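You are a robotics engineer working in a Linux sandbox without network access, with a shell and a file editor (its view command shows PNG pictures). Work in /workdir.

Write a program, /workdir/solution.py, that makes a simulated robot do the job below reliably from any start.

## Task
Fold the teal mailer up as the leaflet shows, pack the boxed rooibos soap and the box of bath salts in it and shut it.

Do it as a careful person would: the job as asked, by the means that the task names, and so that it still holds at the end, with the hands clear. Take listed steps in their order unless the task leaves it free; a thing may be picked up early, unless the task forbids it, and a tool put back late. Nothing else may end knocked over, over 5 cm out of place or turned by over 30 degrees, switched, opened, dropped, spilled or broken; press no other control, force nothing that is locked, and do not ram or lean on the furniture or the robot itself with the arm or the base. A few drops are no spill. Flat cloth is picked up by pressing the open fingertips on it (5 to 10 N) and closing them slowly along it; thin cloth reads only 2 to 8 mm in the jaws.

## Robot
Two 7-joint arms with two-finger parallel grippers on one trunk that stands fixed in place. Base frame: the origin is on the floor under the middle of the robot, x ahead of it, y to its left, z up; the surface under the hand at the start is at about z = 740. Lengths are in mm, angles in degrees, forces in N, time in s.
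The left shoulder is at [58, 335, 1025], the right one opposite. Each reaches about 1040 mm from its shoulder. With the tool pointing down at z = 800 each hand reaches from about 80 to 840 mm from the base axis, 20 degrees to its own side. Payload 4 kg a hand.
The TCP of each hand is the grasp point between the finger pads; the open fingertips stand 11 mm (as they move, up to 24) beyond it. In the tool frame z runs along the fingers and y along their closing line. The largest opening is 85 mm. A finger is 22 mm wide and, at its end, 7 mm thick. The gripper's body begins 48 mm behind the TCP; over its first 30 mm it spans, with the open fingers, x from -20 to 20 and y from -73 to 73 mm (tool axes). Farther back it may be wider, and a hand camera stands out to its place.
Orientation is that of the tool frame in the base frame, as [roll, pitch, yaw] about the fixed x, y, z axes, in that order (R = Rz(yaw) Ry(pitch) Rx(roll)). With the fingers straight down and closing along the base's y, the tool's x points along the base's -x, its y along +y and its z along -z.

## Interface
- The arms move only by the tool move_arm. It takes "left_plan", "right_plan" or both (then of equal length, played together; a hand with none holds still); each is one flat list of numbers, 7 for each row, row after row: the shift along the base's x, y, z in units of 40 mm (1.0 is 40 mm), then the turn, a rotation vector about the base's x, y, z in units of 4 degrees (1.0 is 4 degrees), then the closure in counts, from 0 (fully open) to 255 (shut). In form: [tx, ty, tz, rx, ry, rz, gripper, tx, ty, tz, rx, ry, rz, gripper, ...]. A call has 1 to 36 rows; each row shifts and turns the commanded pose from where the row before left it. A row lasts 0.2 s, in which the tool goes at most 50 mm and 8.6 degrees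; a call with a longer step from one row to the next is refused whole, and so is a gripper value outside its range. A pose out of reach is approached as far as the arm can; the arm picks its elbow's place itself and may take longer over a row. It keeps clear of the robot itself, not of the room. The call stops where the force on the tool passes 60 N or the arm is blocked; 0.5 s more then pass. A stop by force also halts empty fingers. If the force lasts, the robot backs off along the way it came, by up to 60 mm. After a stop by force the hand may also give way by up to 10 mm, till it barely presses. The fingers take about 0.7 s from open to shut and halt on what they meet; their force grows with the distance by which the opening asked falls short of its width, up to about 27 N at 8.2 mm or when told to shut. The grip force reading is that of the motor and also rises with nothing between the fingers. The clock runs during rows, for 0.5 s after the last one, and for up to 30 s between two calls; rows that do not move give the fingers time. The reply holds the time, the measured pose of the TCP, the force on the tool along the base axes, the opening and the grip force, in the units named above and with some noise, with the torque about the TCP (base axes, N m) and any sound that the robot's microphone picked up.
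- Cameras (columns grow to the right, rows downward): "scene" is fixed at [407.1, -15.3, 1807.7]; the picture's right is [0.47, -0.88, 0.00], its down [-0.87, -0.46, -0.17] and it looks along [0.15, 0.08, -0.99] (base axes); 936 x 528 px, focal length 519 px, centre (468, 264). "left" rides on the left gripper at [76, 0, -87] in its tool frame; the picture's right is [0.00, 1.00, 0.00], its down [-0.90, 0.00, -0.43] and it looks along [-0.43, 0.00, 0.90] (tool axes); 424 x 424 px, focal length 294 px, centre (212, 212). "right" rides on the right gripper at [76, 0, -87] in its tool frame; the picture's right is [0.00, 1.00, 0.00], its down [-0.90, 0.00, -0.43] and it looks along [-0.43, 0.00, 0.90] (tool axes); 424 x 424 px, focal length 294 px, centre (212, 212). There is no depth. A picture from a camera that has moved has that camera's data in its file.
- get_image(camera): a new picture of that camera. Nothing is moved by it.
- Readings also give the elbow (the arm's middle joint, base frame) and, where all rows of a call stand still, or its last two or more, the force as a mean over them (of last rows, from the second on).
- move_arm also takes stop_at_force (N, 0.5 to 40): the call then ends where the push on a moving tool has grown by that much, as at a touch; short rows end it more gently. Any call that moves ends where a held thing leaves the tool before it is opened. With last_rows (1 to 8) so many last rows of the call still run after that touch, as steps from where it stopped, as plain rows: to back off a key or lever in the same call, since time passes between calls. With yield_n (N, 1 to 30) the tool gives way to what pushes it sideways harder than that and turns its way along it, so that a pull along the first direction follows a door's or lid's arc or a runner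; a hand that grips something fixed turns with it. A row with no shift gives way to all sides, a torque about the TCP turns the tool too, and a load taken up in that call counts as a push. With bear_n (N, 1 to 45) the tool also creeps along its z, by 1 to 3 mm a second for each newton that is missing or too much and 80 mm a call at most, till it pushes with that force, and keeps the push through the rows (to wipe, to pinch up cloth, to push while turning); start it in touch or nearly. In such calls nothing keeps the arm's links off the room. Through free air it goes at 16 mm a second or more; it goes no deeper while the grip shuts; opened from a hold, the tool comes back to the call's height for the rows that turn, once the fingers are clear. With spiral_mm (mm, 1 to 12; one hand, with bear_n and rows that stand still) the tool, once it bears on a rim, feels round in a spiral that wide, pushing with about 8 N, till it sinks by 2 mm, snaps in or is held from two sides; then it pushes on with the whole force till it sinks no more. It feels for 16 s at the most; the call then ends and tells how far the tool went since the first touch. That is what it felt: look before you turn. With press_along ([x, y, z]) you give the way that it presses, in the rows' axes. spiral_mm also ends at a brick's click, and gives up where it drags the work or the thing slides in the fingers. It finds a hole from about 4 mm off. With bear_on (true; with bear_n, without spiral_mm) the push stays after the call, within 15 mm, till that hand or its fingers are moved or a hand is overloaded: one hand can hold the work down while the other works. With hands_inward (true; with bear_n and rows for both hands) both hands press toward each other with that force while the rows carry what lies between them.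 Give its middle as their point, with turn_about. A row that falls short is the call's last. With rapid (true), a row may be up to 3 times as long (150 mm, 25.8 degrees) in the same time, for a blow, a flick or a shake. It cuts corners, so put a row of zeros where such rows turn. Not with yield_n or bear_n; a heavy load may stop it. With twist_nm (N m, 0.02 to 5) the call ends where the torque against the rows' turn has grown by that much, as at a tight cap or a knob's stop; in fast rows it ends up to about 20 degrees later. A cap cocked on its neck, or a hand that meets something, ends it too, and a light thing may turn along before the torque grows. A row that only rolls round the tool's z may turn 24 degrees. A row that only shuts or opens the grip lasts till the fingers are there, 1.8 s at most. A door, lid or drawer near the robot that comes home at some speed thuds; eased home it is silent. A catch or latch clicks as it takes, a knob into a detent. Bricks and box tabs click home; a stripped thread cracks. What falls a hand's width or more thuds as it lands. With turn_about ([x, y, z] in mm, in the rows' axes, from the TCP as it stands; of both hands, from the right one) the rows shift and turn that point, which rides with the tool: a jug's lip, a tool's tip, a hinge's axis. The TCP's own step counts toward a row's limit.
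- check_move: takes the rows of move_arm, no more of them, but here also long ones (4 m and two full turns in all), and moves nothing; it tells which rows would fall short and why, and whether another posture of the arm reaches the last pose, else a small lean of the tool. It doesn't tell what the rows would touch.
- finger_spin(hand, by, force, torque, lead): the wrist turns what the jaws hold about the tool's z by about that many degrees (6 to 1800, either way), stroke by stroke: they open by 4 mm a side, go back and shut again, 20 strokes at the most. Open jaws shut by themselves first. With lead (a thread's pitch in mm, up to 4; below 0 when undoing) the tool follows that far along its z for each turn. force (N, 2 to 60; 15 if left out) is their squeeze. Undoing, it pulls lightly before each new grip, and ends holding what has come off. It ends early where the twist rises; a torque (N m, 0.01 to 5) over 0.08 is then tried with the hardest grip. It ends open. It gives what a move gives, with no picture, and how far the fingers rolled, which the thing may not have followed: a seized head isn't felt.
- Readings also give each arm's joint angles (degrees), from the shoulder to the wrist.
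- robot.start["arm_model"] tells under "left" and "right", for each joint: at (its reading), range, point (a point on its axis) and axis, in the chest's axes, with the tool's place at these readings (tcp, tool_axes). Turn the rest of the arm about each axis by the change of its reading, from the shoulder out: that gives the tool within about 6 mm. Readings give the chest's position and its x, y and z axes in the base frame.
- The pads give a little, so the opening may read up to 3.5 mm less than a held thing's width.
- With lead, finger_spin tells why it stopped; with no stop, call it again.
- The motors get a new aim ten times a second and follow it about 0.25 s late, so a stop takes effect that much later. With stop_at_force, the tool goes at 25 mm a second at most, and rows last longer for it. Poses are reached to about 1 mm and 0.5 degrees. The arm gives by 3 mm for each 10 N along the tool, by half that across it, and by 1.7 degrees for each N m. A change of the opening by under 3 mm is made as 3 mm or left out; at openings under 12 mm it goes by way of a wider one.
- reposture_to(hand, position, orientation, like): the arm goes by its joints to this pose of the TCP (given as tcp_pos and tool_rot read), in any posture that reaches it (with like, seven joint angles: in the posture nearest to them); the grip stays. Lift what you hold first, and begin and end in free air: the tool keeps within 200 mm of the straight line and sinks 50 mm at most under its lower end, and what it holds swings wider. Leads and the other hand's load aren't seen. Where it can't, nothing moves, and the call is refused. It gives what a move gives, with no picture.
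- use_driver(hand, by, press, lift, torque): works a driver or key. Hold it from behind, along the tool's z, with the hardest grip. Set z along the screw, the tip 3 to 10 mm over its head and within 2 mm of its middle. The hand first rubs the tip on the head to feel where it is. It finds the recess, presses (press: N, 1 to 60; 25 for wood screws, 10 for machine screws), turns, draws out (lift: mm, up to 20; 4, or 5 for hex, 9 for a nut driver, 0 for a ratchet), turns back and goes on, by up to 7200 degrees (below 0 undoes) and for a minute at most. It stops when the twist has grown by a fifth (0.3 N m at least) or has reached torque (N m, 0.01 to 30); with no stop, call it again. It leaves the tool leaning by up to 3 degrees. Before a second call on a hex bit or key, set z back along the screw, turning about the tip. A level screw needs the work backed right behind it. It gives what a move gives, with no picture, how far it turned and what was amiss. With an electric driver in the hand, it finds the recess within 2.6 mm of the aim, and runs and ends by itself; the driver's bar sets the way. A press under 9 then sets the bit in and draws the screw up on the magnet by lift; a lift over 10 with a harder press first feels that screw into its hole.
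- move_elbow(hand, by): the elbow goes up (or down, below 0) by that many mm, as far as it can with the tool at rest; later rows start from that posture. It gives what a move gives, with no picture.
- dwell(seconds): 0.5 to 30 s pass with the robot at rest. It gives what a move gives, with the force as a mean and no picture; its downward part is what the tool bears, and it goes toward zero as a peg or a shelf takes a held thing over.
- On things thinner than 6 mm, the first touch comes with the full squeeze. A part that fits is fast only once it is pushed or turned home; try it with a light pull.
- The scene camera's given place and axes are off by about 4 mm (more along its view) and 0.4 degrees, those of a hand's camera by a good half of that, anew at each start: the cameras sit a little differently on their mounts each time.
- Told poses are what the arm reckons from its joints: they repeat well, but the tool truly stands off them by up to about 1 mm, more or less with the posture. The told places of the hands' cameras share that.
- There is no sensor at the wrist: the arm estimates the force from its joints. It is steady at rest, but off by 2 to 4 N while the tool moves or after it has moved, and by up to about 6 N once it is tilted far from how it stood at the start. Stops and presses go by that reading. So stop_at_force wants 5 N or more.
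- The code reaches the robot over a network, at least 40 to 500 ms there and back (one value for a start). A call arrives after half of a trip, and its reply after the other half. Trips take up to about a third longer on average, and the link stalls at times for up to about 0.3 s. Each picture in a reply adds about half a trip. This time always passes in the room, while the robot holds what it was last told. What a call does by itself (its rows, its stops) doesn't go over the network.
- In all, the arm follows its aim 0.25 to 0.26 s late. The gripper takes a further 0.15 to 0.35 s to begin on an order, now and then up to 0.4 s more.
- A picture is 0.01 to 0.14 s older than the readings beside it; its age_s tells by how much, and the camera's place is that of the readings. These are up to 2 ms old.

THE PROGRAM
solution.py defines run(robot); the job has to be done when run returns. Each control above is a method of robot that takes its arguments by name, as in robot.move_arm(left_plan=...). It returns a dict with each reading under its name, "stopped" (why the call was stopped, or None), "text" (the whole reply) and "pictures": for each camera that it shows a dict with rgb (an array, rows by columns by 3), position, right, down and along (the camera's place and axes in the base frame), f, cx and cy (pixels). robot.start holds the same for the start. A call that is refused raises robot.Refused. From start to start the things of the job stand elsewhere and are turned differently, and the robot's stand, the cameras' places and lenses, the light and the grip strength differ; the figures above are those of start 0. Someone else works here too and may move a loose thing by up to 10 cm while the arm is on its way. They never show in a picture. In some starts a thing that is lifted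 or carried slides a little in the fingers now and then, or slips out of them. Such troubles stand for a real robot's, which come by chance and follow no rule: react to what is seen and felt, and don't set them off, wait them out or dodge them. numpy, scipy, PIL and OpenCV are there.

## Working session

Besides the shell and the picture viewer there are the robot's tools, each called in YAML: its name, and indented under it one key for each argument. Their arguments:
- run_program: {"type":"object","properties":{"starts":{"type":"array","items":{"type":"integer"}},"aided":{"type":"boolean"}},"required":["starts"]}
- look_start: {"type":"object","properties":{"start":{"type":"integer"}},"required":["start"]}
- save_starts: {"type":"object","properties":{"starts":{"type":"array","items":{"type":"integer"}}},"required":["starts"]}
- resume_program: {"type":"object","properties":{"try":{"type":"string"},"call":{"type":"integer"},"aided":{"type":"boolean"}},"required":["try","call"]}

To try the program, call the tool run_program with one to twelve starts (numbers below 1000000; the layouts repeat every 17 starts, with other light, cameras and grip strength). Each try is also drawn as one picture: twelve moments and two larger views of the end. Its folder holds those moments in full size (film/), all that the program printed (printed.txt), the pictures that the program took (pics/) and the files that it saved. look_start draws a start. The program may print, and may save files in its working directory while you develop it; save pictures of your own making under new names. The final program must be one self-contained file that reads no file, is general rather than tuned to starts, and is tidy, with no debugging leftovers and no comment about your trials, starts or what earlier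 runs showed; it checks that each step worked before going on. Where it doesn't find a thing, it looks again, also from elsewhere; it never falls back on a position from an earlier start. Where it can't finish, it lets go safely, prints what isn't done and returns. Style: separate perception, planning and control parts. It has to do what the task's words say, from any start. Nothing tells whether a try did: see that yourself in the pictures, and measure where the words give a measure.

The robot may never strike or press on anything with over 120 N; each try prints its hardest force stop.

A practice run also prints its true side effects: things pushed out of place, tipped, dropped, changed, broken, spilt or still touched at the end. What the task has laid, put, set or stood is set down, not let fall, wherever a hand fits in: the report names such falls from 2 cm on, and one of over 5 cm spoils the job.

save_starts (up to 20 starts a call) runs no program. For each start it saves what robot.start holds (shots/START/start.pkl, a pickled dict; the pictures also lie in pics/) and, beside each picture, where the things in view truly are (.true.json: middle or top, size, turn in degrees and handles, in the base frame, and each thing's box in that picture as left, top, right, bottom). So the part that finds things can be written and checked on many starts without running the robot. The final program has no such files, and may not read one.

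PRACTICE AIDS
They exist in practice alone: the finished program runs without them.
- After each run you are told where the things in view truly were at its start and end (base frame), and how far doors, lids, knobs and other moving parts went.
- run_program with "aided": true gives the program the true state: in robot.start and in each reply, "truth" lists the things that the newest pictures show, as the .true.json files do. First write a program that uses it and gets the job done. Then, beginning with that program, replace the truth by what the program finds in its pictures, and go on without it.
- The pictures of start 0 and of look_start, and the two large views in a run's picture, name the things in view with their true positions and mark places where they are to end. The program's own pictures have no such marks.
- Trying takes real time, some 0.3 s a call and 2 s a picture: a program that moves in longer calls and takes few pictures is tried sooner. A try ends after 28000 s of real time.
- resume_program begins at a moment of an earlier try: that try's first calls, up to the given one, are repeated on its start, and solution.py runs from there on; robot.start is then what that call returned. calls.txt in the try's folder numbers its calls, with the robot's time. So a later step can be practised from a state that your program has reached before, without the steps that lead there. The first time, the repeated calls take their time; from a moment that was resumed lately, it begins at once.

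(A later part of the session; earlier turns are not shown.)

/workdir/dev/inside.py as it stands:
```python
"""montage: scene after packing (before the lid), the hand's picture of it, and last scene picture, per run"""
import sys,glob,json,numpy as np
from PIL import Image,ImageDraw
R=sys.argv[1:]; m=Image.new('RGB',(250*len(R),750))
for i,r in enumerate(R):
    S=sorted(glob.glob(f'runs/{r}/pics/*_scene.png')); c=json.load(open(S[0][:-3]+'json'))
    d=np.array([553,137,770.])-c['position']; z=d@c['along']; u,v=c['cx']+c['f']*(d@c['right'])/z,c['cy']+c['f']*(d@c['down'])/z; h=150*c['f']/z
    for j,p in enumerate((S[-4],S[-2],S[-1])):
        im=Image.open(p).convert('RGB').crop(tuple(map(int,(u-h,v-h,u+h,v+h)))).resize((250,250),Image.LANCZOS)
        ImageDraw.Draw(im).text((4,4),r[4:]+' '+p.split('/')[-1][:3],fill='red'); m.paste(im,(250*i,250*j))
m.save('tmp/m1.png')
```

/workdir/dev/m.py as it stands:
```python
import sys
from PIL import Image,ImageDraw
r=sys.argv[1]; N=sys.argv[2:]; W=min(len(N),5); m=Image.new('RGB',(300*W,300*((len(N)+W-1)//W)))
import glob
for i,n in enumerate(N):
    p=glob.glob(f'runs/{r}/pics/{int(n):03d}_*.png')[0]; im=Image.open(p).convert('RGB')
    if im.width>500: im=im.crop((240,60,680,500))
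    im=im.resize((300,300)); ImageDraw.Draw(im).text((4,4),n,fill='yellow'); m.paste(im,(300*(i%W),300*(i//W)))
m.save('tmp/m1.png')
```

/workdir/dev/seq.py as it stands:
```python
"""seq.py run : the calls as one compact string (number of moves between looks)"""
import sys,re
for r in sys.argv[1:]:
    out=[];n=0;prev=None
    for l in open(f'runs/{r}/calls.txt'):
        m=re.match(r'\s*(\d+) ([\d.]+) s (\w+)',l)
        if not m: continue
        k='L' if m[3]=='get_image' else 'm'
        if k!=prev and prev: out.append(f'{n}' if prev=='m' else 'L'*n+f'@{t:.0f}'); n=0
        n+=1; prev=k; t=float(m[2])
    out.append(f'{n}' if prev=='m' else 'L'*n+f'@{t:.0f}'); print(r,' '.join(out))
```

View /workdir/tmp/m1.png

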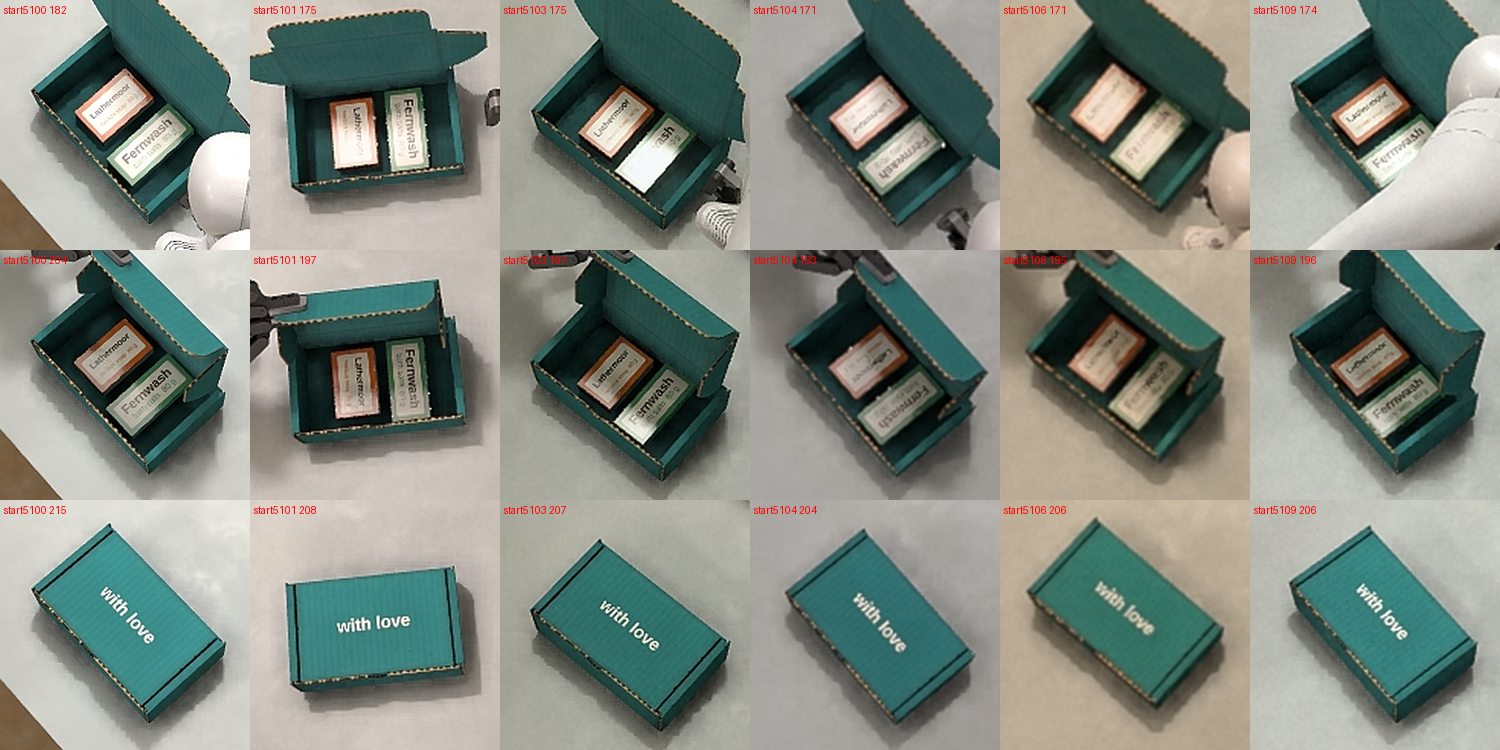

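run_program:
  starts: [5111,5112,5113,5115,5116,73421]
  aided: false

```text
start 5111: the program ran to its end; ended at 436 s after 174 calls; force stops 0; side effects: none; picture: runs/095_start5111/film.png
truly, at the start (base frame, mm): teal mailer middle [554.0, 217.0, 741.0], turned -129.0 degrees; boxed rooibos soap middle [490.0, -116.0, 757.0], turned -168.0 degrees; teal mailer inside top [557.0, 214.0, 743.0], turned -129.0 degrees; box of bath salts middle [508.0, -206.0, 757.0], turned -168.0 degrees; teal mailer front wall middle [483.0, 273.0, 741.0], turned to 0.0 degrees (shut 90.0, open 0.0); teal mailer left front ear middle [560.0, 367.0, 741.0], turned to -0.0 degrees (shut 90.0, open 0.0); teal mailer left outer wall middle [635.0, 318.0, 741.0], turned to -0.0 degrees (shut 90.0, open 0.0); toiletries board middle [499.0, -161.0, 744.0], turned -168.0 degrees; teal mailer back wall middle [625.0, 160.0, 741.0], turned to -0.0 degrees (shut 90.0, open 0.0); teal mailer left wall top middle [657.0, 345.0, 741.0], turned to 0.0 degrees (shut 90.0, open 0.0); teal mailer right front ear middle [408.0, 178.0, 741.0], turned to -0.0 degrees (shut 90.0, open 0.0); teal mailer left back ear middle [699.0, 256.0, 741.0], turned to 0.0 degrees (shut 90.0, open 0.0); teal mailer right outer wall middle [473.0, 115.0, 741.0], turned to -0.0 degrees (shut 90.0, open 0.0); teal mailer left inner wall middle [678.0, 372.0, 741.0], turned to 0.0 degrees (shut 90.0, open 0.0); teal mailer right wall top middle [451.0, 88.0, 741.0], turned to 0.0 degrees (shut 90.0, open 0.0); teal mailer right back ear middle [548.0, 66.0, 741.0], turned to 0.0 degrees (shut 90.0, open 0.0)
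truly, at the end (base frame, mm): teal mailer middle [554.0, 136.0, 741.0], turned -90.0 degrees; teal mailer right wall top middle [554.0, 41.0, 805.0], turned to 87.9 degrees (shut 90.0, open 0.0); teal mailer right outer wall middle [554.0, 37.0, 773.0], turned to 89.6 degrees (shut 90.0, open 0.0); teal mailer left wall top middle [554.0, 231.0, 805.0], turned to 89.7 degrees (shut 90.0, open 0.0); teal mailer right lid wing middle [554.0, 49.0, 781.0], turned to 90.4 degrees (shut 90.0, open 0.0); teal mailer left outer wall middle [554.0, 234.0, 773.0], turned to 89.6 degrees (shut 90.0, open 0.0); teal mailer left inner wall middle [554.0, 227.0, 774.0], turned to 89.6 degrees (shut 90.0, open 0.0); toiletries board middle [499.0, -161.0, 744.0], turned -168.0 degrees; teal mailer back wall middle [612.0, 136.0, 773.0], turned to 91.0 degrees (shut 90.0, open 0.0); teal mailer lid middle [554.0, 136.0, 804.0], turned to 89.3 degrees (shut 90.0, open 0.0); teal mailer tuck flap middle [497.0, 136.0, 776.0], turned to 90.3 degrees (shut 90.0, open 0.0); teal mailer front wall middle [494.0, 136.0, 773.0], turned to 89.3 degrees (shut 90.0, open 0.0); mailer leaflet middle [972.0, 121.0, 873.0], turned -102.0 degrees
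truly, parts that move: teal mailer front wall turns from 90 (shut) to 0 (open) degrees: 0 at the start, 0 to 136.7 on the way, 89.3 at the end; teal mailer left front ear turns from 90 (shut) to 0 (open) degrees: -0 at the start, -3.3 to 148.2 on the way, 89.5 at the end; teal mailer left outer wall turns from 90 (shut) to 0 (open) degrees: -0 at the start, -0.3 to 90.5 on the way, 89.6 at the end; teal mailer back wall turns from 90 (shut) to 0 (open) degrees: -0 at the start, -0 to 135.9 on the way, 91 at the end; teal mailer left wall top turns from 90 (shut) to 0 (open) degrees: 0 at the start, -1.6 to 91.9 on the way, 89.7 at the end; teal mailer right front ear turns from 90 (shut) to 0 (open) degrees: -0 at the start, -3.3 to 149.9 on the way, 89.5 at the end; teal mailer left back ear turns from 90 (shut) to 0 (open) degrees: 0 at the start, -2 to 148.3 on the way, 89.5 at the end; teal mailer right outer wall turns from 90 (shut) to 0 (open) degrees: -0 at the start, -0.1 to 90.5 on the way, 89.6 at the end
The mailer is folded, packed and shut.

start 5112: the program ran to its end; ended at 475 s after 174 calls; force stops 0; side effects: none; picture: runs/095_start5112/film.png
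truly, at the start (base frame, mm): teal mailer middle [477.0, 66.0, 741.0], turned -59.0 degrees; boxed rooibos soap middle [552.0, -328.0, 757.0], turned -45.0 degrees; teal mailer inside top [481.0, 68.0, 743.0], turned -59.0 degrees; box of bath salts middle [617.0, -263.0, 757.0], turned -45.0 degrees; teal mailer back wall middle [555.0, 112.0, 741.0], turned to -0.0 degrees (shut 90.0, open 0.0); teal mailer lid middle [631.0, 157.0, 741.0], turned to -0.0 degrees (shut 90.0, open 0.0); teal mailer left back ear middle [492.0, 216.0, 741.0], turned to 0.0 degrees (shut 90.0, open 0.0); toiletries board middle [585.0, -295.0, 744.0], turned -45.0 degrees; teal mailer right back ear middle [616.0, 7.0, 741.0], turned to 0.0 degrees (shut 90.0, open 0.0); teal mailer left outer wall middle [411.0, 178.0, 741.0], turned to -0.0 degrees (shut 90.0, open 0.0); teal mailer left lid wing middle [576.0, 253.0, 741.0], turned to 0.0 degrees (shut 90.0, open 0.0); teal mailer right outer wall middle [543.0, -46.0, 741.0], turned to -0.0 degrees (shut 90.0, open 0.0); teal mailer front wall middle [399.0, 20.0, 741.0], turned to 0.0 degrees (shut 90.0, open 0.0); teal mailer right lid wing middle [688.0, 63.0, 741.0], turned to 0.0 degrees (shut 90.0, open 0.0); teal mailer left wall top middle [393.0, 208.0, 741.0], turned to 0.0 degrees (shut 90.0, open 0.0); teal mailer right wall top middle [561.0, -76.0, 741.0], turned to 0.0 degrees (shut 90.0, open 0.0)
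truly, at the end (base frame, mm): teal mailer middle [556.0, 133.0, 741.0], turned -91.0 degrees; teal mailer right wall top middle [554.0, 38.0, 804.0], turned to 90.8 degrees (shut 90.0, open 0.0); teal mailer right outer wall middle [554.0, 35.0, 773.0], turned to 89.6 degrees (shut 90.0, open 0.0); teal mailer left wall top middle [558.0, 229.0, 804.0], turned to 93.0 degrees (shut 90.0, open 0.0); teal mailer right lid wing middle [554.0, 47.0, 781.0], turned to 92.2 degrees (shut 90.0, open 0.0); teal mailer left outer wall middle [558.0, 232.0, 773.0], turned to 89.6 degrees (shut 90.0, open 0.0); teal mailer left inner wall middle [558.0, 225.0, 773.0], turned to 86.3 degrees (shut 90.0, open 0.0); teal mailer back wall middle [614.0, 132.0, 773.0], turned to 91.1 degrees (shut 90.0, open 0.0); teal mailer lid middle [556.0, 133.0, 804.0], turned to 89.2 degrees (shut 90.0, open 0.0); toiletries board middle [585.0, -295.0, 744.0], turned -45.0 degrees; teal mailer tuck flap middle [499.0, 135.0, 776.0], turned to 90.4 degrees (shut 90.0, open 0.0); teal mailer front wall middle [496.0, 135.0, 773.0], turned to 89.3 degrees (shut 90.0, open 0.0); mailer leaflet middle [982.0, 103.0, 873.0], turned -79.0 degrees; small orange t-shirt middle [912.0, 496.0, 773.0], its own corners (two of the hem, then the upper outer ends) [[847.0, 490.0, 741.0], [895.0, 494.0, 741.0], [945.0, 396.0, 741.0], [858.0, 569.0, 741.0]], the middle of its top edge [992.0, 483.0, 742.0], 19% lying open
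truly, parts that move: teal mailer back wall turns from 90 (shut) to 0 (open) degrees: -0 at the start, -0 to 135.1 on the way, 91.1 at the end; teal mailer lid turns from 90 (shut) to 0 (open) degrees: -0 at the start, -30.3 to 94.6 on the way, 89.2 at the end; teal mailer left back ear turns from 90 (shut) to 0 (open) degrees: 0 at the start, -1.3 to 149.5 on the way, 89.5 at the end; teal mailer right back ear turns from 90 (shut) to 0 (open) degrees: 0 at the start, -1.3 to 147.4 on the way, 89.5 at the end; teal mailer left outer wall turns from 90 (shut) to 0 (open) degrees: -0 at the start, -0.1 to 90.5 on the way, 89.6 at the end; teal mailer left lid wing turns from 90 (shut) to 0 (open) degrees: 0 at the start, -0.9 to 158 on the way, 90.5 at the end; teal mailer right outer wall turns from 90 (shut) to 0 (open) degrees: -0 at the start, -0.1 to 90.5 on the way, 89.6 at the end; teal mailer front wall turns from 90 (shut) to 0 (open) degrees: 0 at the start, 0 to 137.1 on the way, 89.3 at the end
The mailer is folded, packed and shut.

start 5113: the program ran to its end; ended at 488 s after 175 calls; force stops 0; side effects: none; picture: runs/095_start5113/film.png
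truly, at the start (base frame, mm): teal mailer middle [504.0, 238.0, 741.0], turned -123.0 degrees; boxed rooibos soap middle [488.0, -211.0, 757.0], turned 2.0 degrees; teal mailer inside top [508.0, 236.0, 743.0], turned -123.0 degrees; box of bath salts middle [484.0, -119.0, 757.0], turned 2.0 degrees; toiletries board middle [486.0, -165.0, 744.0], turned 2.0 degrees; teal mailer front wall middle [429.0, 287.0, 741.0], turned to 0.0 degrees (shut 90.0, open 0.0); teal mailer back wall middle [580.0, 188.0, 741.0], turned to -0.0 degrees (shut 90.0, open 0.0); teal mailer left front ear middle [496.0, 388.0, 741.0], turned to -0.0 degrees (shut 90.0, open 0.0); teal mailer left outer wall middle [575.0, 347.0, 741.0], turned to -0.0 degrees (shut 90.0, open 0.0); teal mailer right front ear middle [363.0, 185.0, 741.0], turned to -0.0 degrees (shut 90.0, open 0.0); teal mailer right outer wall middle [433.0, 129.0, 741.0], turned to -0.0 degrees (shut 90.0, open 0.0); teal mailer left wall top middle [594.0, 376.0, 741.0], turned to 0.0 degrees (shut 90.0, open 0.0); teal mailer right inner wall middle [396.0, 71.0, 741.0], turned to 0.0 degrees (shut 90.0, open 0.0); teal mailer left back ear middle [645.0, 291.0, 741.0], turned to 0.0 degrees (shut 90.0, open 0.0); teal mailer right wall top middle [414.0, 100.0, 741.0], turned to 0.0 degrees (shut 90.0, open 0.0); teal mailer right back ear middle [513.0, 88.0, 741.0], turned to 0.0 degrees (shut 90.0, open 0.0)
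truly, at the end (base frame, mm): teal mailer middle [558.0, 133.0, 741.0], turned -90.0 degrees; teal mailer right wall top middle [559.0, 38.0, 805.0], turned to 84.1 degrees (shut 90.0, open 0.0); teal mailer right outer wall middle [559.0, 35.0, 773.0], turned to 89.6 degrees (shut 90.0, open 0.0); teal mailer left wall top middle [558.0, 229.0, 804.0], turned to 92.3 degrees (shut 90.0, open 0.0); teal mailer right lid wing middle [559.0, 46.0, 781.0], turned to 89.8 degrees (shut 90.0, open 0.0); teal mailer left outer wall middle [558.0, 232.0, 773.0], turned to 89.6 degrees (shut 90.0, open 0.0); teal mailer left inner wall middle [558.0, 225.0, 773.0], turned to 87.1 degrees (shut 90.0, open 0.0); teal mailer back wall middle [617.0, 134.0, 773.0], turned to 91.0 degrees (shut 90.0, open 0.0); toiletries board middle [486.0, -165.0, 744.0], turned 2.0 degrees; teal mailer lid middle [559.0, 133.0, 804.0], turned to 89.5 degrees (shut 90.0, open 0.0); teal mailer tuck flap middle [502.0, 133.0, 775.0], turned to 90.1 degrees (shut 90.0, open 0.0); teal mailer front wall middle [499.0, 133.0, 773.0], turned to 89.3 degrees (shut 90.0, open 0.0); mailer leaflet middle [977.0, 202.0, 873.0], turned -74.0 degrees
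truly, parts that move: teal mailer front wall turns from 90 (shut) to 0 (open) degrees: 0 at the start, 0 to 136.5 on the way, 89.3 at the end; teal mailer back wall turns from 90 (shut) to 0 (open) degrees: -0 at the start, -0 to 135.3 on the way, 91 at the end; teal mailer left front ear turns from 90 (shut) to 0 (open) degrees: -0 at the start, -2.9 to 148.7 on the way, 89.5 at the end; teal mailer left outer wall turns from 90 (shut) to 0 (open) degrees: -0 at the start, -0.1 to 90.5 on the way, 89.6 at the end; teal mailer right front ear turns from 90 (shut) to 0 (open) degrees: -0 at the start, -2.9 to 147.1 on the way, 89.5 at the end; teal mailer right outer wall turns from 90 (shut) to 0 (open) degrees: -0 at the start, -0.1 to 90.5 on the way, 89.6 at the end; teal mailer left wall top turns from 90 (shut) to 0 (open) degrees: 0 at the start, -1.6 to 94.8 on the way, 92.3 at the end; teal mailer right inner wall turns from 90 (shut) to 0 (open) degrees: 0 at the start, 0 to 133.3 on the way, 95.2 at the end
The mailer is folded, packed and shut.

start 5115: the program ran to its end; ended at 499 s after 187 calls; force stops 0; side effects: none; picture: runs/095_start5115/film.png
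truly, at the start (base frame, mm): teal mailer middle [412.0, 223.0, 741.0], turned -84.0 degrees; boxed rooibos soap middle [459.0, -238.0, 757.0], turned -21.0 degrees; teal mailer inside top [416.0, 224.0, 743.0], turned -84.0 degrees; box of bath salts middle [492.0, -152.0, 757.0], turned -21.0 degrees; toiletries board middle [475.0, -195.0, 744.0], turned -21.0 degrees; teal mailer back wall middle [502.0, 232.0, 741.0], turned to -0.0 degrees (shut 90.0, open 0.0); teal mailer left back ear middle [489.0, 353.0, 741.0], turned to 0.0 degrees (shut 90.0, open 0.0); teal mailer left outer wall middle [399.0, 353.0, 741.0], turned to -0.0 degrees (shut 90.0, open 0.0); teal mailer lid middle [590.0, 241.0, 741.0], turned to -0.0 degrees (shut 90.0, open 0.0); teal mailer right inner wall middle [432.0, 25.0, 741.0], turned to 0.0 degrees (shut 90.0, open 0.0); teal mailer left lid wing middle [580.0, 351.0, 741.0], turned to 0.0 degrees (shut 90.0, open 0.0); teal mailer left wall top middle [395.0, 387.0, 741.0], turned to 0.0 degrees (shut 90.0, open 0.0); teal mailer right back ear middle [513.0, 112.0, 741.0], turned to 0.0 degrees (shut 90.0, open 0.0); teal mailer right wall top middle [428.0, 59.0, 741.0], turned to 0.0 degrees (shut 90.0, open 0.0); teal mailer front wall middle [322.0, 214.0, 741.0], turned to 0.0 degrees (shut 90.0, open 0.0); teal mailer left inner wall middle [392.0, 421.0, 741.0], turned to 0.0 degrees (shut 90.0, open 0.0)
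truly, at the end (base frame, mm): teal mailer right wall top middle [560.0, 42.0, 805.0], turned to 85.2 degrees (shut 90.0, open 0.0); teal mailer right outer wall middle [560.0, 39.0, 773.0], turned to 89.6 degrees (shut 90.0, open 0.0); teal mailer left wall top middle [561.0, 233.0, 805.0], turned to 88.6 degrees (shut 90.0, open 0.0); teal mailer right lid wing middle [560.0, 50.0, 781.0], turned to 89.8 degrees (shut 90.0, open 0.0); teal mailer left outer wall middle [561.0, 236.0, 773.0], turned to 89.6 degrees (shut 90.0, open 0.0); teal mailer left inner wall middle [561.0, 229.0, 774.0], turned to 90.7 degrees (shut 90.0, open 0.0); teal mailer back wall middle [619.0, 137.0, 773.0], turned to 91.1 degrees (shut 90.0, open 0.0); teal mailer lid middle [561.0, 137.0, 804.0], turned to 89.1 degrees (shut 90.0, open 0.0); toiletries board middle [475.0, -195.0, 744.0], turned -21.0 degrees; teal mailer tuck flap middle [504.0, 137.0, 776.0], turned to 90.5 degrees (shut 90.0, open 0.0); teal mailer front wall middle [501.0, 137.0, 773.0], turned to 89.3 degrees (shut 90.0, open 0.0); mailer leaflet middle [911.0, 159.0, 873.0], turned -93.0 degrees; small orange t-shirt middle [862.0, 596.0, 773.0], its own corners (two of the hem, then the upper outer ends) [[797.0, 590.0, 741.0], [845.0, 594.0, 741.0], [895.0, 496.0, 741.0], [808.0, 669.0, 741.0]], the middle of its top edge [942.0, 583.0, 742.0], 19% lying open
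truly, parts that move: teal mailer back wall turns from 90 (shut) to 0 (open) degrees: -0 at the start, -0 to 134.4 on the way, 91.1 at the end; teal mailer left back ear turns from 90 (shut) to 0 (open) degrees: 0 at the start, -1.4 to 147 on the way, 89.5 at the end; teal mailer left outer wall turns from 90 (shut) to 0 (open) degrees: -0 at the start, -0 to 90.5 on the way, 89.6 at the end; teal mailer lid turns from 90 (shut) to 0 (open) degrees: -0 at the start, -27.9 to 93.9 on the way, 89.1 at the end; teal mailer right inner wall turns from 90 (shut) to 0 (open) degrees: 0 at the start, 0 to 133.4 on the way, 94.1 at the end; teal mailer left lid wing turns from 90 (shut) to 0 (open) degrees: 0 at the start, -0.7 to 158.4 on the way, 90.9 at the end; teal mailer left wall top turns from 90 (shut) to 0 (open) degrees: 0 at the start, -1.6 to 89 on the way, 88.6 at the end; teal mailer right back ear turns from 90 (shut) to 0 (open) degrees: 0 at the start, -1.4 to 146.4 on the way, 89.5 at the end
The mailer is folded, packed and shut.

start 5116: the program ran to its end; ended at 476 s after 178 calls; force stops 0; side effects: none; picture: runs/095_start5116/film.png
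truly, at the start (base frame, mm): teal mailer middle [587.0, 207.0, 741.0], turned -117.0 degrees; boxed rooibos soap middle [707.0, -185.0, 757.0], turned 61.0 degrees; teal mailer inside top [591.0, 205.0, 743.0], turned -117.0 degrees; box of bath salts middle [627.0, -141.0, 757.0], turned 61.0 degrees; teal mailer right front ear middle [452.0, 140.0, 741.0], turned to -0.0 degrees (shut 90.0, open 0.0); teal mailer front wall middle [507.0, 248.0, 741.0], turned to 0.0 degrees (shut 90.0, open 0.0); teal mailer right outer wall middle [528.0, 91.0, 741.0], turned to -0.0 degrees (shut 90.0, open 0.0); teal mailer right wall top middle [512.0, 60.0, 741.0], turned to 0.0 degrees (shut 90.0, open 0.0); teal mailer right inner wall middle [496.0, 30.0, 741.0], turned to 0.0 degrees (shut 90.0, open 0.0); teal mailer left front ear middle [563.0, 355.0, 741.0], turned to -0.0 degrees (shut 90.0, open 0.0); teal mailer right back ear middle [611.0, 58.0, 741.0], turned to 0.0 degrees (shut 90.0, open 0.0); teal mailer back wall middle [668.0, 165.0, 741.0], turned to -0.0 degrees (shut 90.0, open 0.0); teal mailer left outer wall middle [647.0, 322.0, 741.0], turned to -0.0 degrees (shut 90.0, open 0.0); teal mailer left wall top middle [663.0, 353.0, 741.0], turned to 0.0 degrees (shut 90.0, open 0.0)
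truly, at the end (base frame, mm): teal mailer middle [550.0, 132.0, 741.0], turned -90.0 degrees; toiletries board middle [668.0, -163.0, 744.0], turned 61.0 degrees; teal mailer right wall top middle [550.0, 37.0, 805.0], turned to 89.4 degrees (shut 90.0, open 0.0); teal mailer right outer wall middle [550.0, 33.0, 773.0], turned to 89.6 degrees (shut 90.0, open 0.0); teal mailer right lid wing middle [550.0, 45.0, 780.0], turned to 91.3 degrees (shut 90.0, open 0.0); teal mailer right inner wall middle [550.0, 40.0, 774.0], turned to 90.0 degrees (shut 90.0, open 0.0); teal mailer left wall top middle [550.0, 227.0, 804.0], turned to 91.1 degrees (shut 90.0, open 0.0); teal mailer left outer wall middle [551.0, 230.0, 773.0], turned to 89.6 degrees (shut 90.0, open 0.0); teal mailer left lid wing middle [550.0, 219.0, 781.0], turned to 89.1 degrees (shut 90.0, open 0.0); teal mailer back wall middle [609.0, 132.0, 773.0], turned to 91.1 degrees (shut 90.0, open 0.0); teal mailer lid middle [550.0, 132.0, 804.0], turned to 89.6 degrees (shut 90.0, open 0.0); teal mailer tuck flap middle [494.0, 132.0, 775.0], turned to 90.1 degrees (shut 90.0, open 0.0); teal mailer front wall middle [491.0, 132.0, 773.0], turned to 89.3 degrees (shut 90.0, open 0.0)
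truly, parts that move: teal mailer right front ear turns from 90 (shut) to 0 (open) degrees: -0 at the start, -3.4 to 150.8 on the way, 89.5 at the end; teal mailer front wall turns from 90 (shut) to 0 (open) degrees: 0 at the start, 0 to 136.8 on the way, 89.3 at the end; teal mailer right outer wall turns from 90 (shut) to 0 (open) degrees: -0 at the start, -0.1 to 90.5 on the way, 89.6 at the end; teal mailer right wall top turns from 90 (shut) to 0 (open) degrees: 0 at the start, -1.7 to 92.2 on the way, 89.4 at the end; teal mailer right inner wall turns from 90 (shut) to 0 (open) degrees: 0 at the start, 0 to 131.7 on the way, 90 at the end; teal mailer left front ear turns from 90 (shut) to 0 (open) degrees: -0 at the start, -3.4 to 143.3 on the way, 89.5 at the end; teal mailer right back ear turns from 90 (shut) to 0 (open) degrees: 0 at the start, -1.3 to 148.1 on the way, 89.5 at the end; teal mailer back wall turns from 90 (shut) to 0 (open) degrees: -0 at the start, -0 to 134.9 on the way, 91.1 at the end
The mailer is folded, packed and shut.

start 73421: the program ran to its end; ended at 465 s after 175 calls; force stops 0; side effects: none; picture: runs/095_start73421/film.png
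truly, at the start (base frame, mm): teal mailer middle [412.0, 223.0, 741.0], turned -84.0 degrees; boxed rooibos soap middle [459.0, -238.0, 757.0], turned -21.0 degrees; teal mailer inside top [416.0, 223.0, 743.0], turned -84.0 degrees; box of bath salts middle [492.0, -152.0, 757.0], turned -21.0 degrees; teal mailer left back ear middle [489.0, 353.0, 741.0], turned to 0.0 degrees (shut 90.0, open 0.0); teal mailer left lid wing middle [580.0, 351.0, 741.0], turned to 0.0 degrees (shut 90.0, open 0.0); toiletries board middle [475.0, -195.0, 744.0], turned -21.0 degrees; teal mailer back wall middle [502.0, 232.0, 741.0], turned to -0.0 degrees (shut 90.0, open 0.0); teal mailer lid middle [591.0, 241.0, 741.0], turned to -0.0 degrees (shut 90.0, open 0.0); teal mailer left outer wall middle [399.0, 352.0, 741.0], turned to -0.0 degrees (shut 90.0, open 0.0); teal mailer left wall top middle [396.0, 387.0, 741.0], turned to 0.0 degrees (shut 90.0, open 0.0); teal mailer left inner wall middle [392.0, 421.0, 741.0], turned to 0.0 degrees (shut 90.0, open 0.0); teal mailer right inner wall middle [432.0, 25.0, 741.0], turned to 0.0 degrees (shut 90.0, open 0.0); teal mailer tuck flap middle [675.0, 249.0, 741.0], turned to -0.0 degrees (shut 90.0, open 0.0); teal mailer right wall top middle [428.0, 59.0, 741.0], turned to 0.0 degrees (shut 90.0, open 0.0); teal mailer left front ear middle [311.0, 335.0, 741.0], turned to -0.0 degrees (shut 90.0, open 0.0)
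truly, at the end (base frame, mm): teal mailer right wall top middle [548.0, 38.0, 805.0], turned to 89.9 degrees (shut 90.0, open 0.0); teal mailer right outer wall middle [548.0, 34.0, 773.0], turned to 89.6 degrees (shut 90.0, open 0.0); teal mailer right lid wing middle [547.0, 46.0, 782.0], turned to 91.1 degrees (shut 90.0, open 0.0); teal mailer left wall top middle [552.0, 228.0, 804.0], turned to 91.3 degrees (shut 90.0, open 0.0); teal mailer left outer wall middle [552.0, 232.0, 773.0], turned to 89.6 degrees (shut 90.0, open 0.0); teal mailer left inner wall middle [552.0, 224.0, 773.0], turned to 88.0 degrees (shut 90.0, open 0.0); teal mailer back wall middle [608.0, 132.0, 773.0], turned to 91.0 degrees (shut 90.0, open 0.0); teal mailer lid middle [550.0, 133.0, 806.0], turned to 88.0 degrees (shut 90.0, open 0.0); toiletries board middle [475.0, -195.0, 744.0], turned -21.0 degrees; teal mailer tuck flap middle [493.0, 134.0, 778.0], turned to 91.6 degrees (shut 90.0, open 0.0); teal mailer front wall middle [490.0, 134.0, 773.0], turned to 89.4 degrees (shut 90.0, open 0.0); mailer leaflet middle [911.0, 159.0, 873.0], turned -93.0 degrees; small orange t-shirt middle [862.0, 596.0, 773.0], its own corners (two of the hem, then the upper outer ends) [[797.0, 590.0, 741.0], [845.0, 593.0, 741.0], [896.0, 496.0, 741.0], [808.0, 669.0, 741.0]], the middle of its top edge [942.0, 583.0, 742.0], 19% lying open
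truly, parts that move: teal mailer left back ear turns from 90 (shut) to 0 (open) degrees: 0 at the start, -1.3 to 149.4 on the way, 89.5 at the end; teal mailer left lid wing turns from 90 (shut) to 0 (open) degrees: 0 at the start, -0.4 to 157.9 on the way, 90.3 at the end; teal mailer back wall turns from 90 (shut) to 0 (open) degrees: -0 at the start, -0 to 134.8 on the way, 91 at the end; teal mailer lid turns from 90 (shut) to 0 (open) degrees: -0 at the start, -29.4 to 94.6 on the way, 88 at the end; teal mailer left outer wall turns from 90 (shut) to 0 (open) degrees: -0 at the start, -0.1 to 90.5 on the way, 89.6 at the end; teal mailer left wall top turns from 90 (shut) to 0 (open) degrees: 0 at the start, -1.5 to 92.5 on the way, 91.3 at the end; teal mailer left inner wall turns from 90 (shut) to 0 (open) degrees: 0 at the start, 0 to 130.3 on the way, 88 at the end; teal mailer right inner wall turns from 90 (shut) to 0 (open) degrees: 0 at the start, 0 to 132.7 on the way, 89.5 at the end
The mailer is folded, packed and shut.
```

```bash
cd /workdir && python3 dev/inside.py $(ls runs | grep ^095); python3 dev/seq.py $(ls runs | grep ^095) | cut -c1-400
```

```text
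095_start5111 1 LLL@5 3 LLL@15 7 LLLLL@42 11 LL@84 4 LL@103 8 LL@133 8 LL@163 12 LLL@211 15 LL@260 11 L@298 1 L@299 3 L@305 1 LLL@307 1 L@311 6 L@324 1 L@326 3 L@332 1 LLL@334 1 L@338 5 LLL@349 11 LL@388 5 LL@409 7 LLL@436
095_start5112 1 LLL@5 3 LLL@15 7 LLLLL@44 11 LL@90 4 LL@110 8 LL@142 8 LL@173 14 LLL@225 15 LL@276 9 L@314 1 L@317 3 L@324 1 LLL@328 1 L@332 6 L@347 1 L@350 3 L@357 1 LLL@361 1 L@365 5 LLL@380 11 LL@422 5 LL@445 7 LLL@475
095_start5113 2 LLL@14 3 LLL@24 7 LLLLL@54 11 LL@101 4 LL@121 8 LL@154 8 LL@186 12 LLL@234 15 LL@285 11 L@328 1 L@330 3 L@337 1 LLL@340 1 L@346 6 L@362 1 L@364 3 L@371 1 LLL@375 1 L@379 5 LLL@394 11 LL@436 5 LL@458 7 LLL@488
095_start5115 1 LLL@5 3 LLL@14 7 LLLLL@43 11 LL@90 4 LL@110 8 LL@142 8 LL@173 12 LLL@227 15 LL@279 9 L@318 1 L@320 3 L@327 1 LLL@331 1 L@335 6 L@350 1 L@352 3 L@360 3 L@366 4 L@374 1 L@376 3 L@383 1 LLL@387 1 L@391 5 LLL@404 11 LL@446 5 LL@468 7 LLL@499
095_start5116 2 LLL@20 3 LLL@29 7 LLLLL@56 11 LL@100 4 LL@120 8 LL@150 8 LL@179 14 LLL@231 15 LL@281 11 L@321 1 L@324 3 L@330 1 LLL@335 1 L@339 6 L@353 1 L@356 3 L@363 1 LLL@368 1 L@372 5 LLL@384 11 LL@424 5 LL@446 8 LLL@476
095_start73421 2 LLL@20 3 LLL@29 7 LLLLL@56 11 LL@100 4 LL@120 8 LL@151 8 LL@181 12 LLL@231 16 LL@283 10 L@317 1 L@319 3 L@325 1 LLL@329 1 L@332 6 L@348 1 L@349 3 L@356 1 LLL@359 1 L@362 5 LLL@375 11 LL@416 5 LL@437 7 LLL@465
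```

View /workdir/tmp/m1.png

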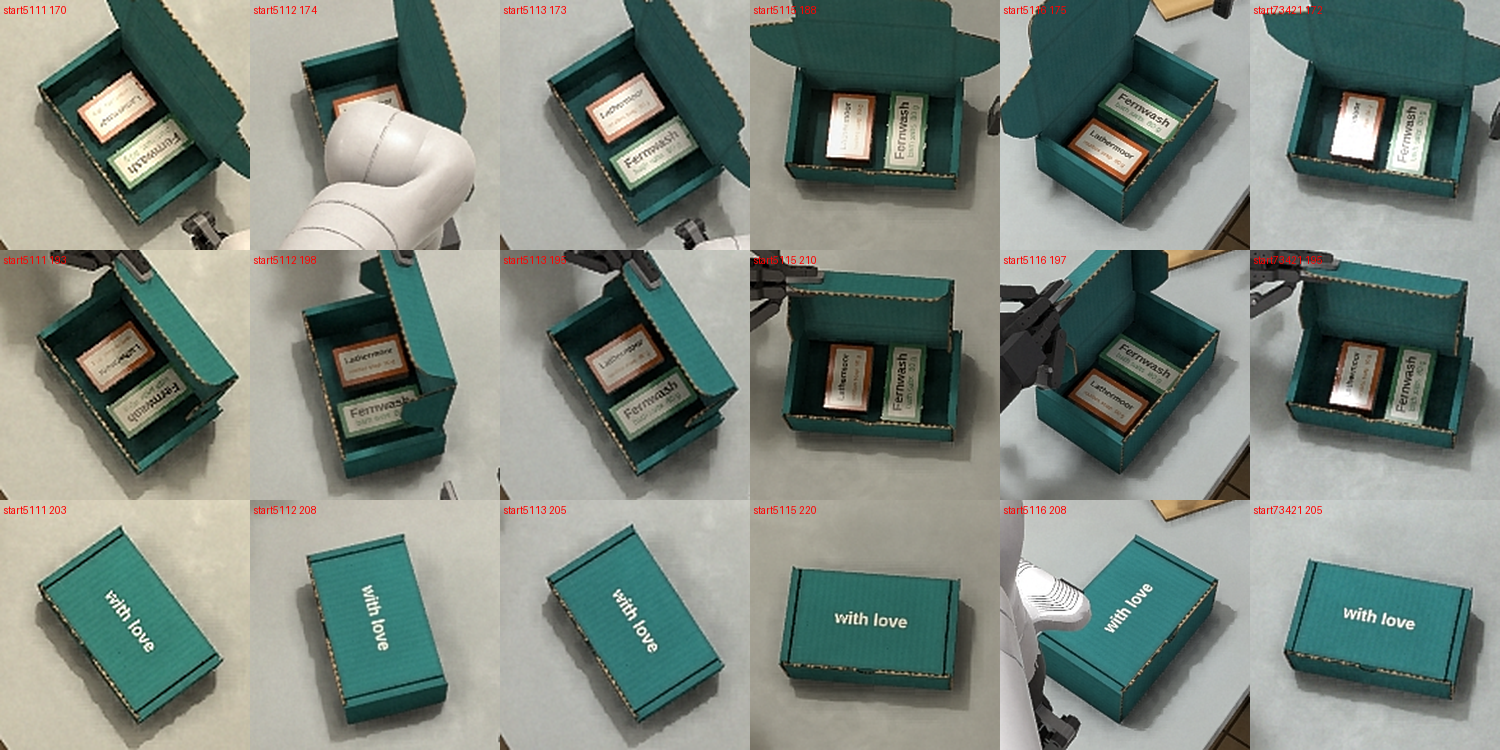

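```bash
cd /workdir && ls runs/095_start5115/pics | grep right.png | tail -14 | tr '\n' ' '; python3 dev/m.py 095_start5115 $(ls runs/095_start5115/pics | grep right.png | tail -13 | head -10 | cut -c1-3)
```

```text
144_right.png 146_right.png 154_right.png 156_right.png 160_right.png 164_right.png 170_right.png 172_right.png 176_right.png 180_right.png 182_right.png 190_right.png 211_right.png 222_right.png 
```

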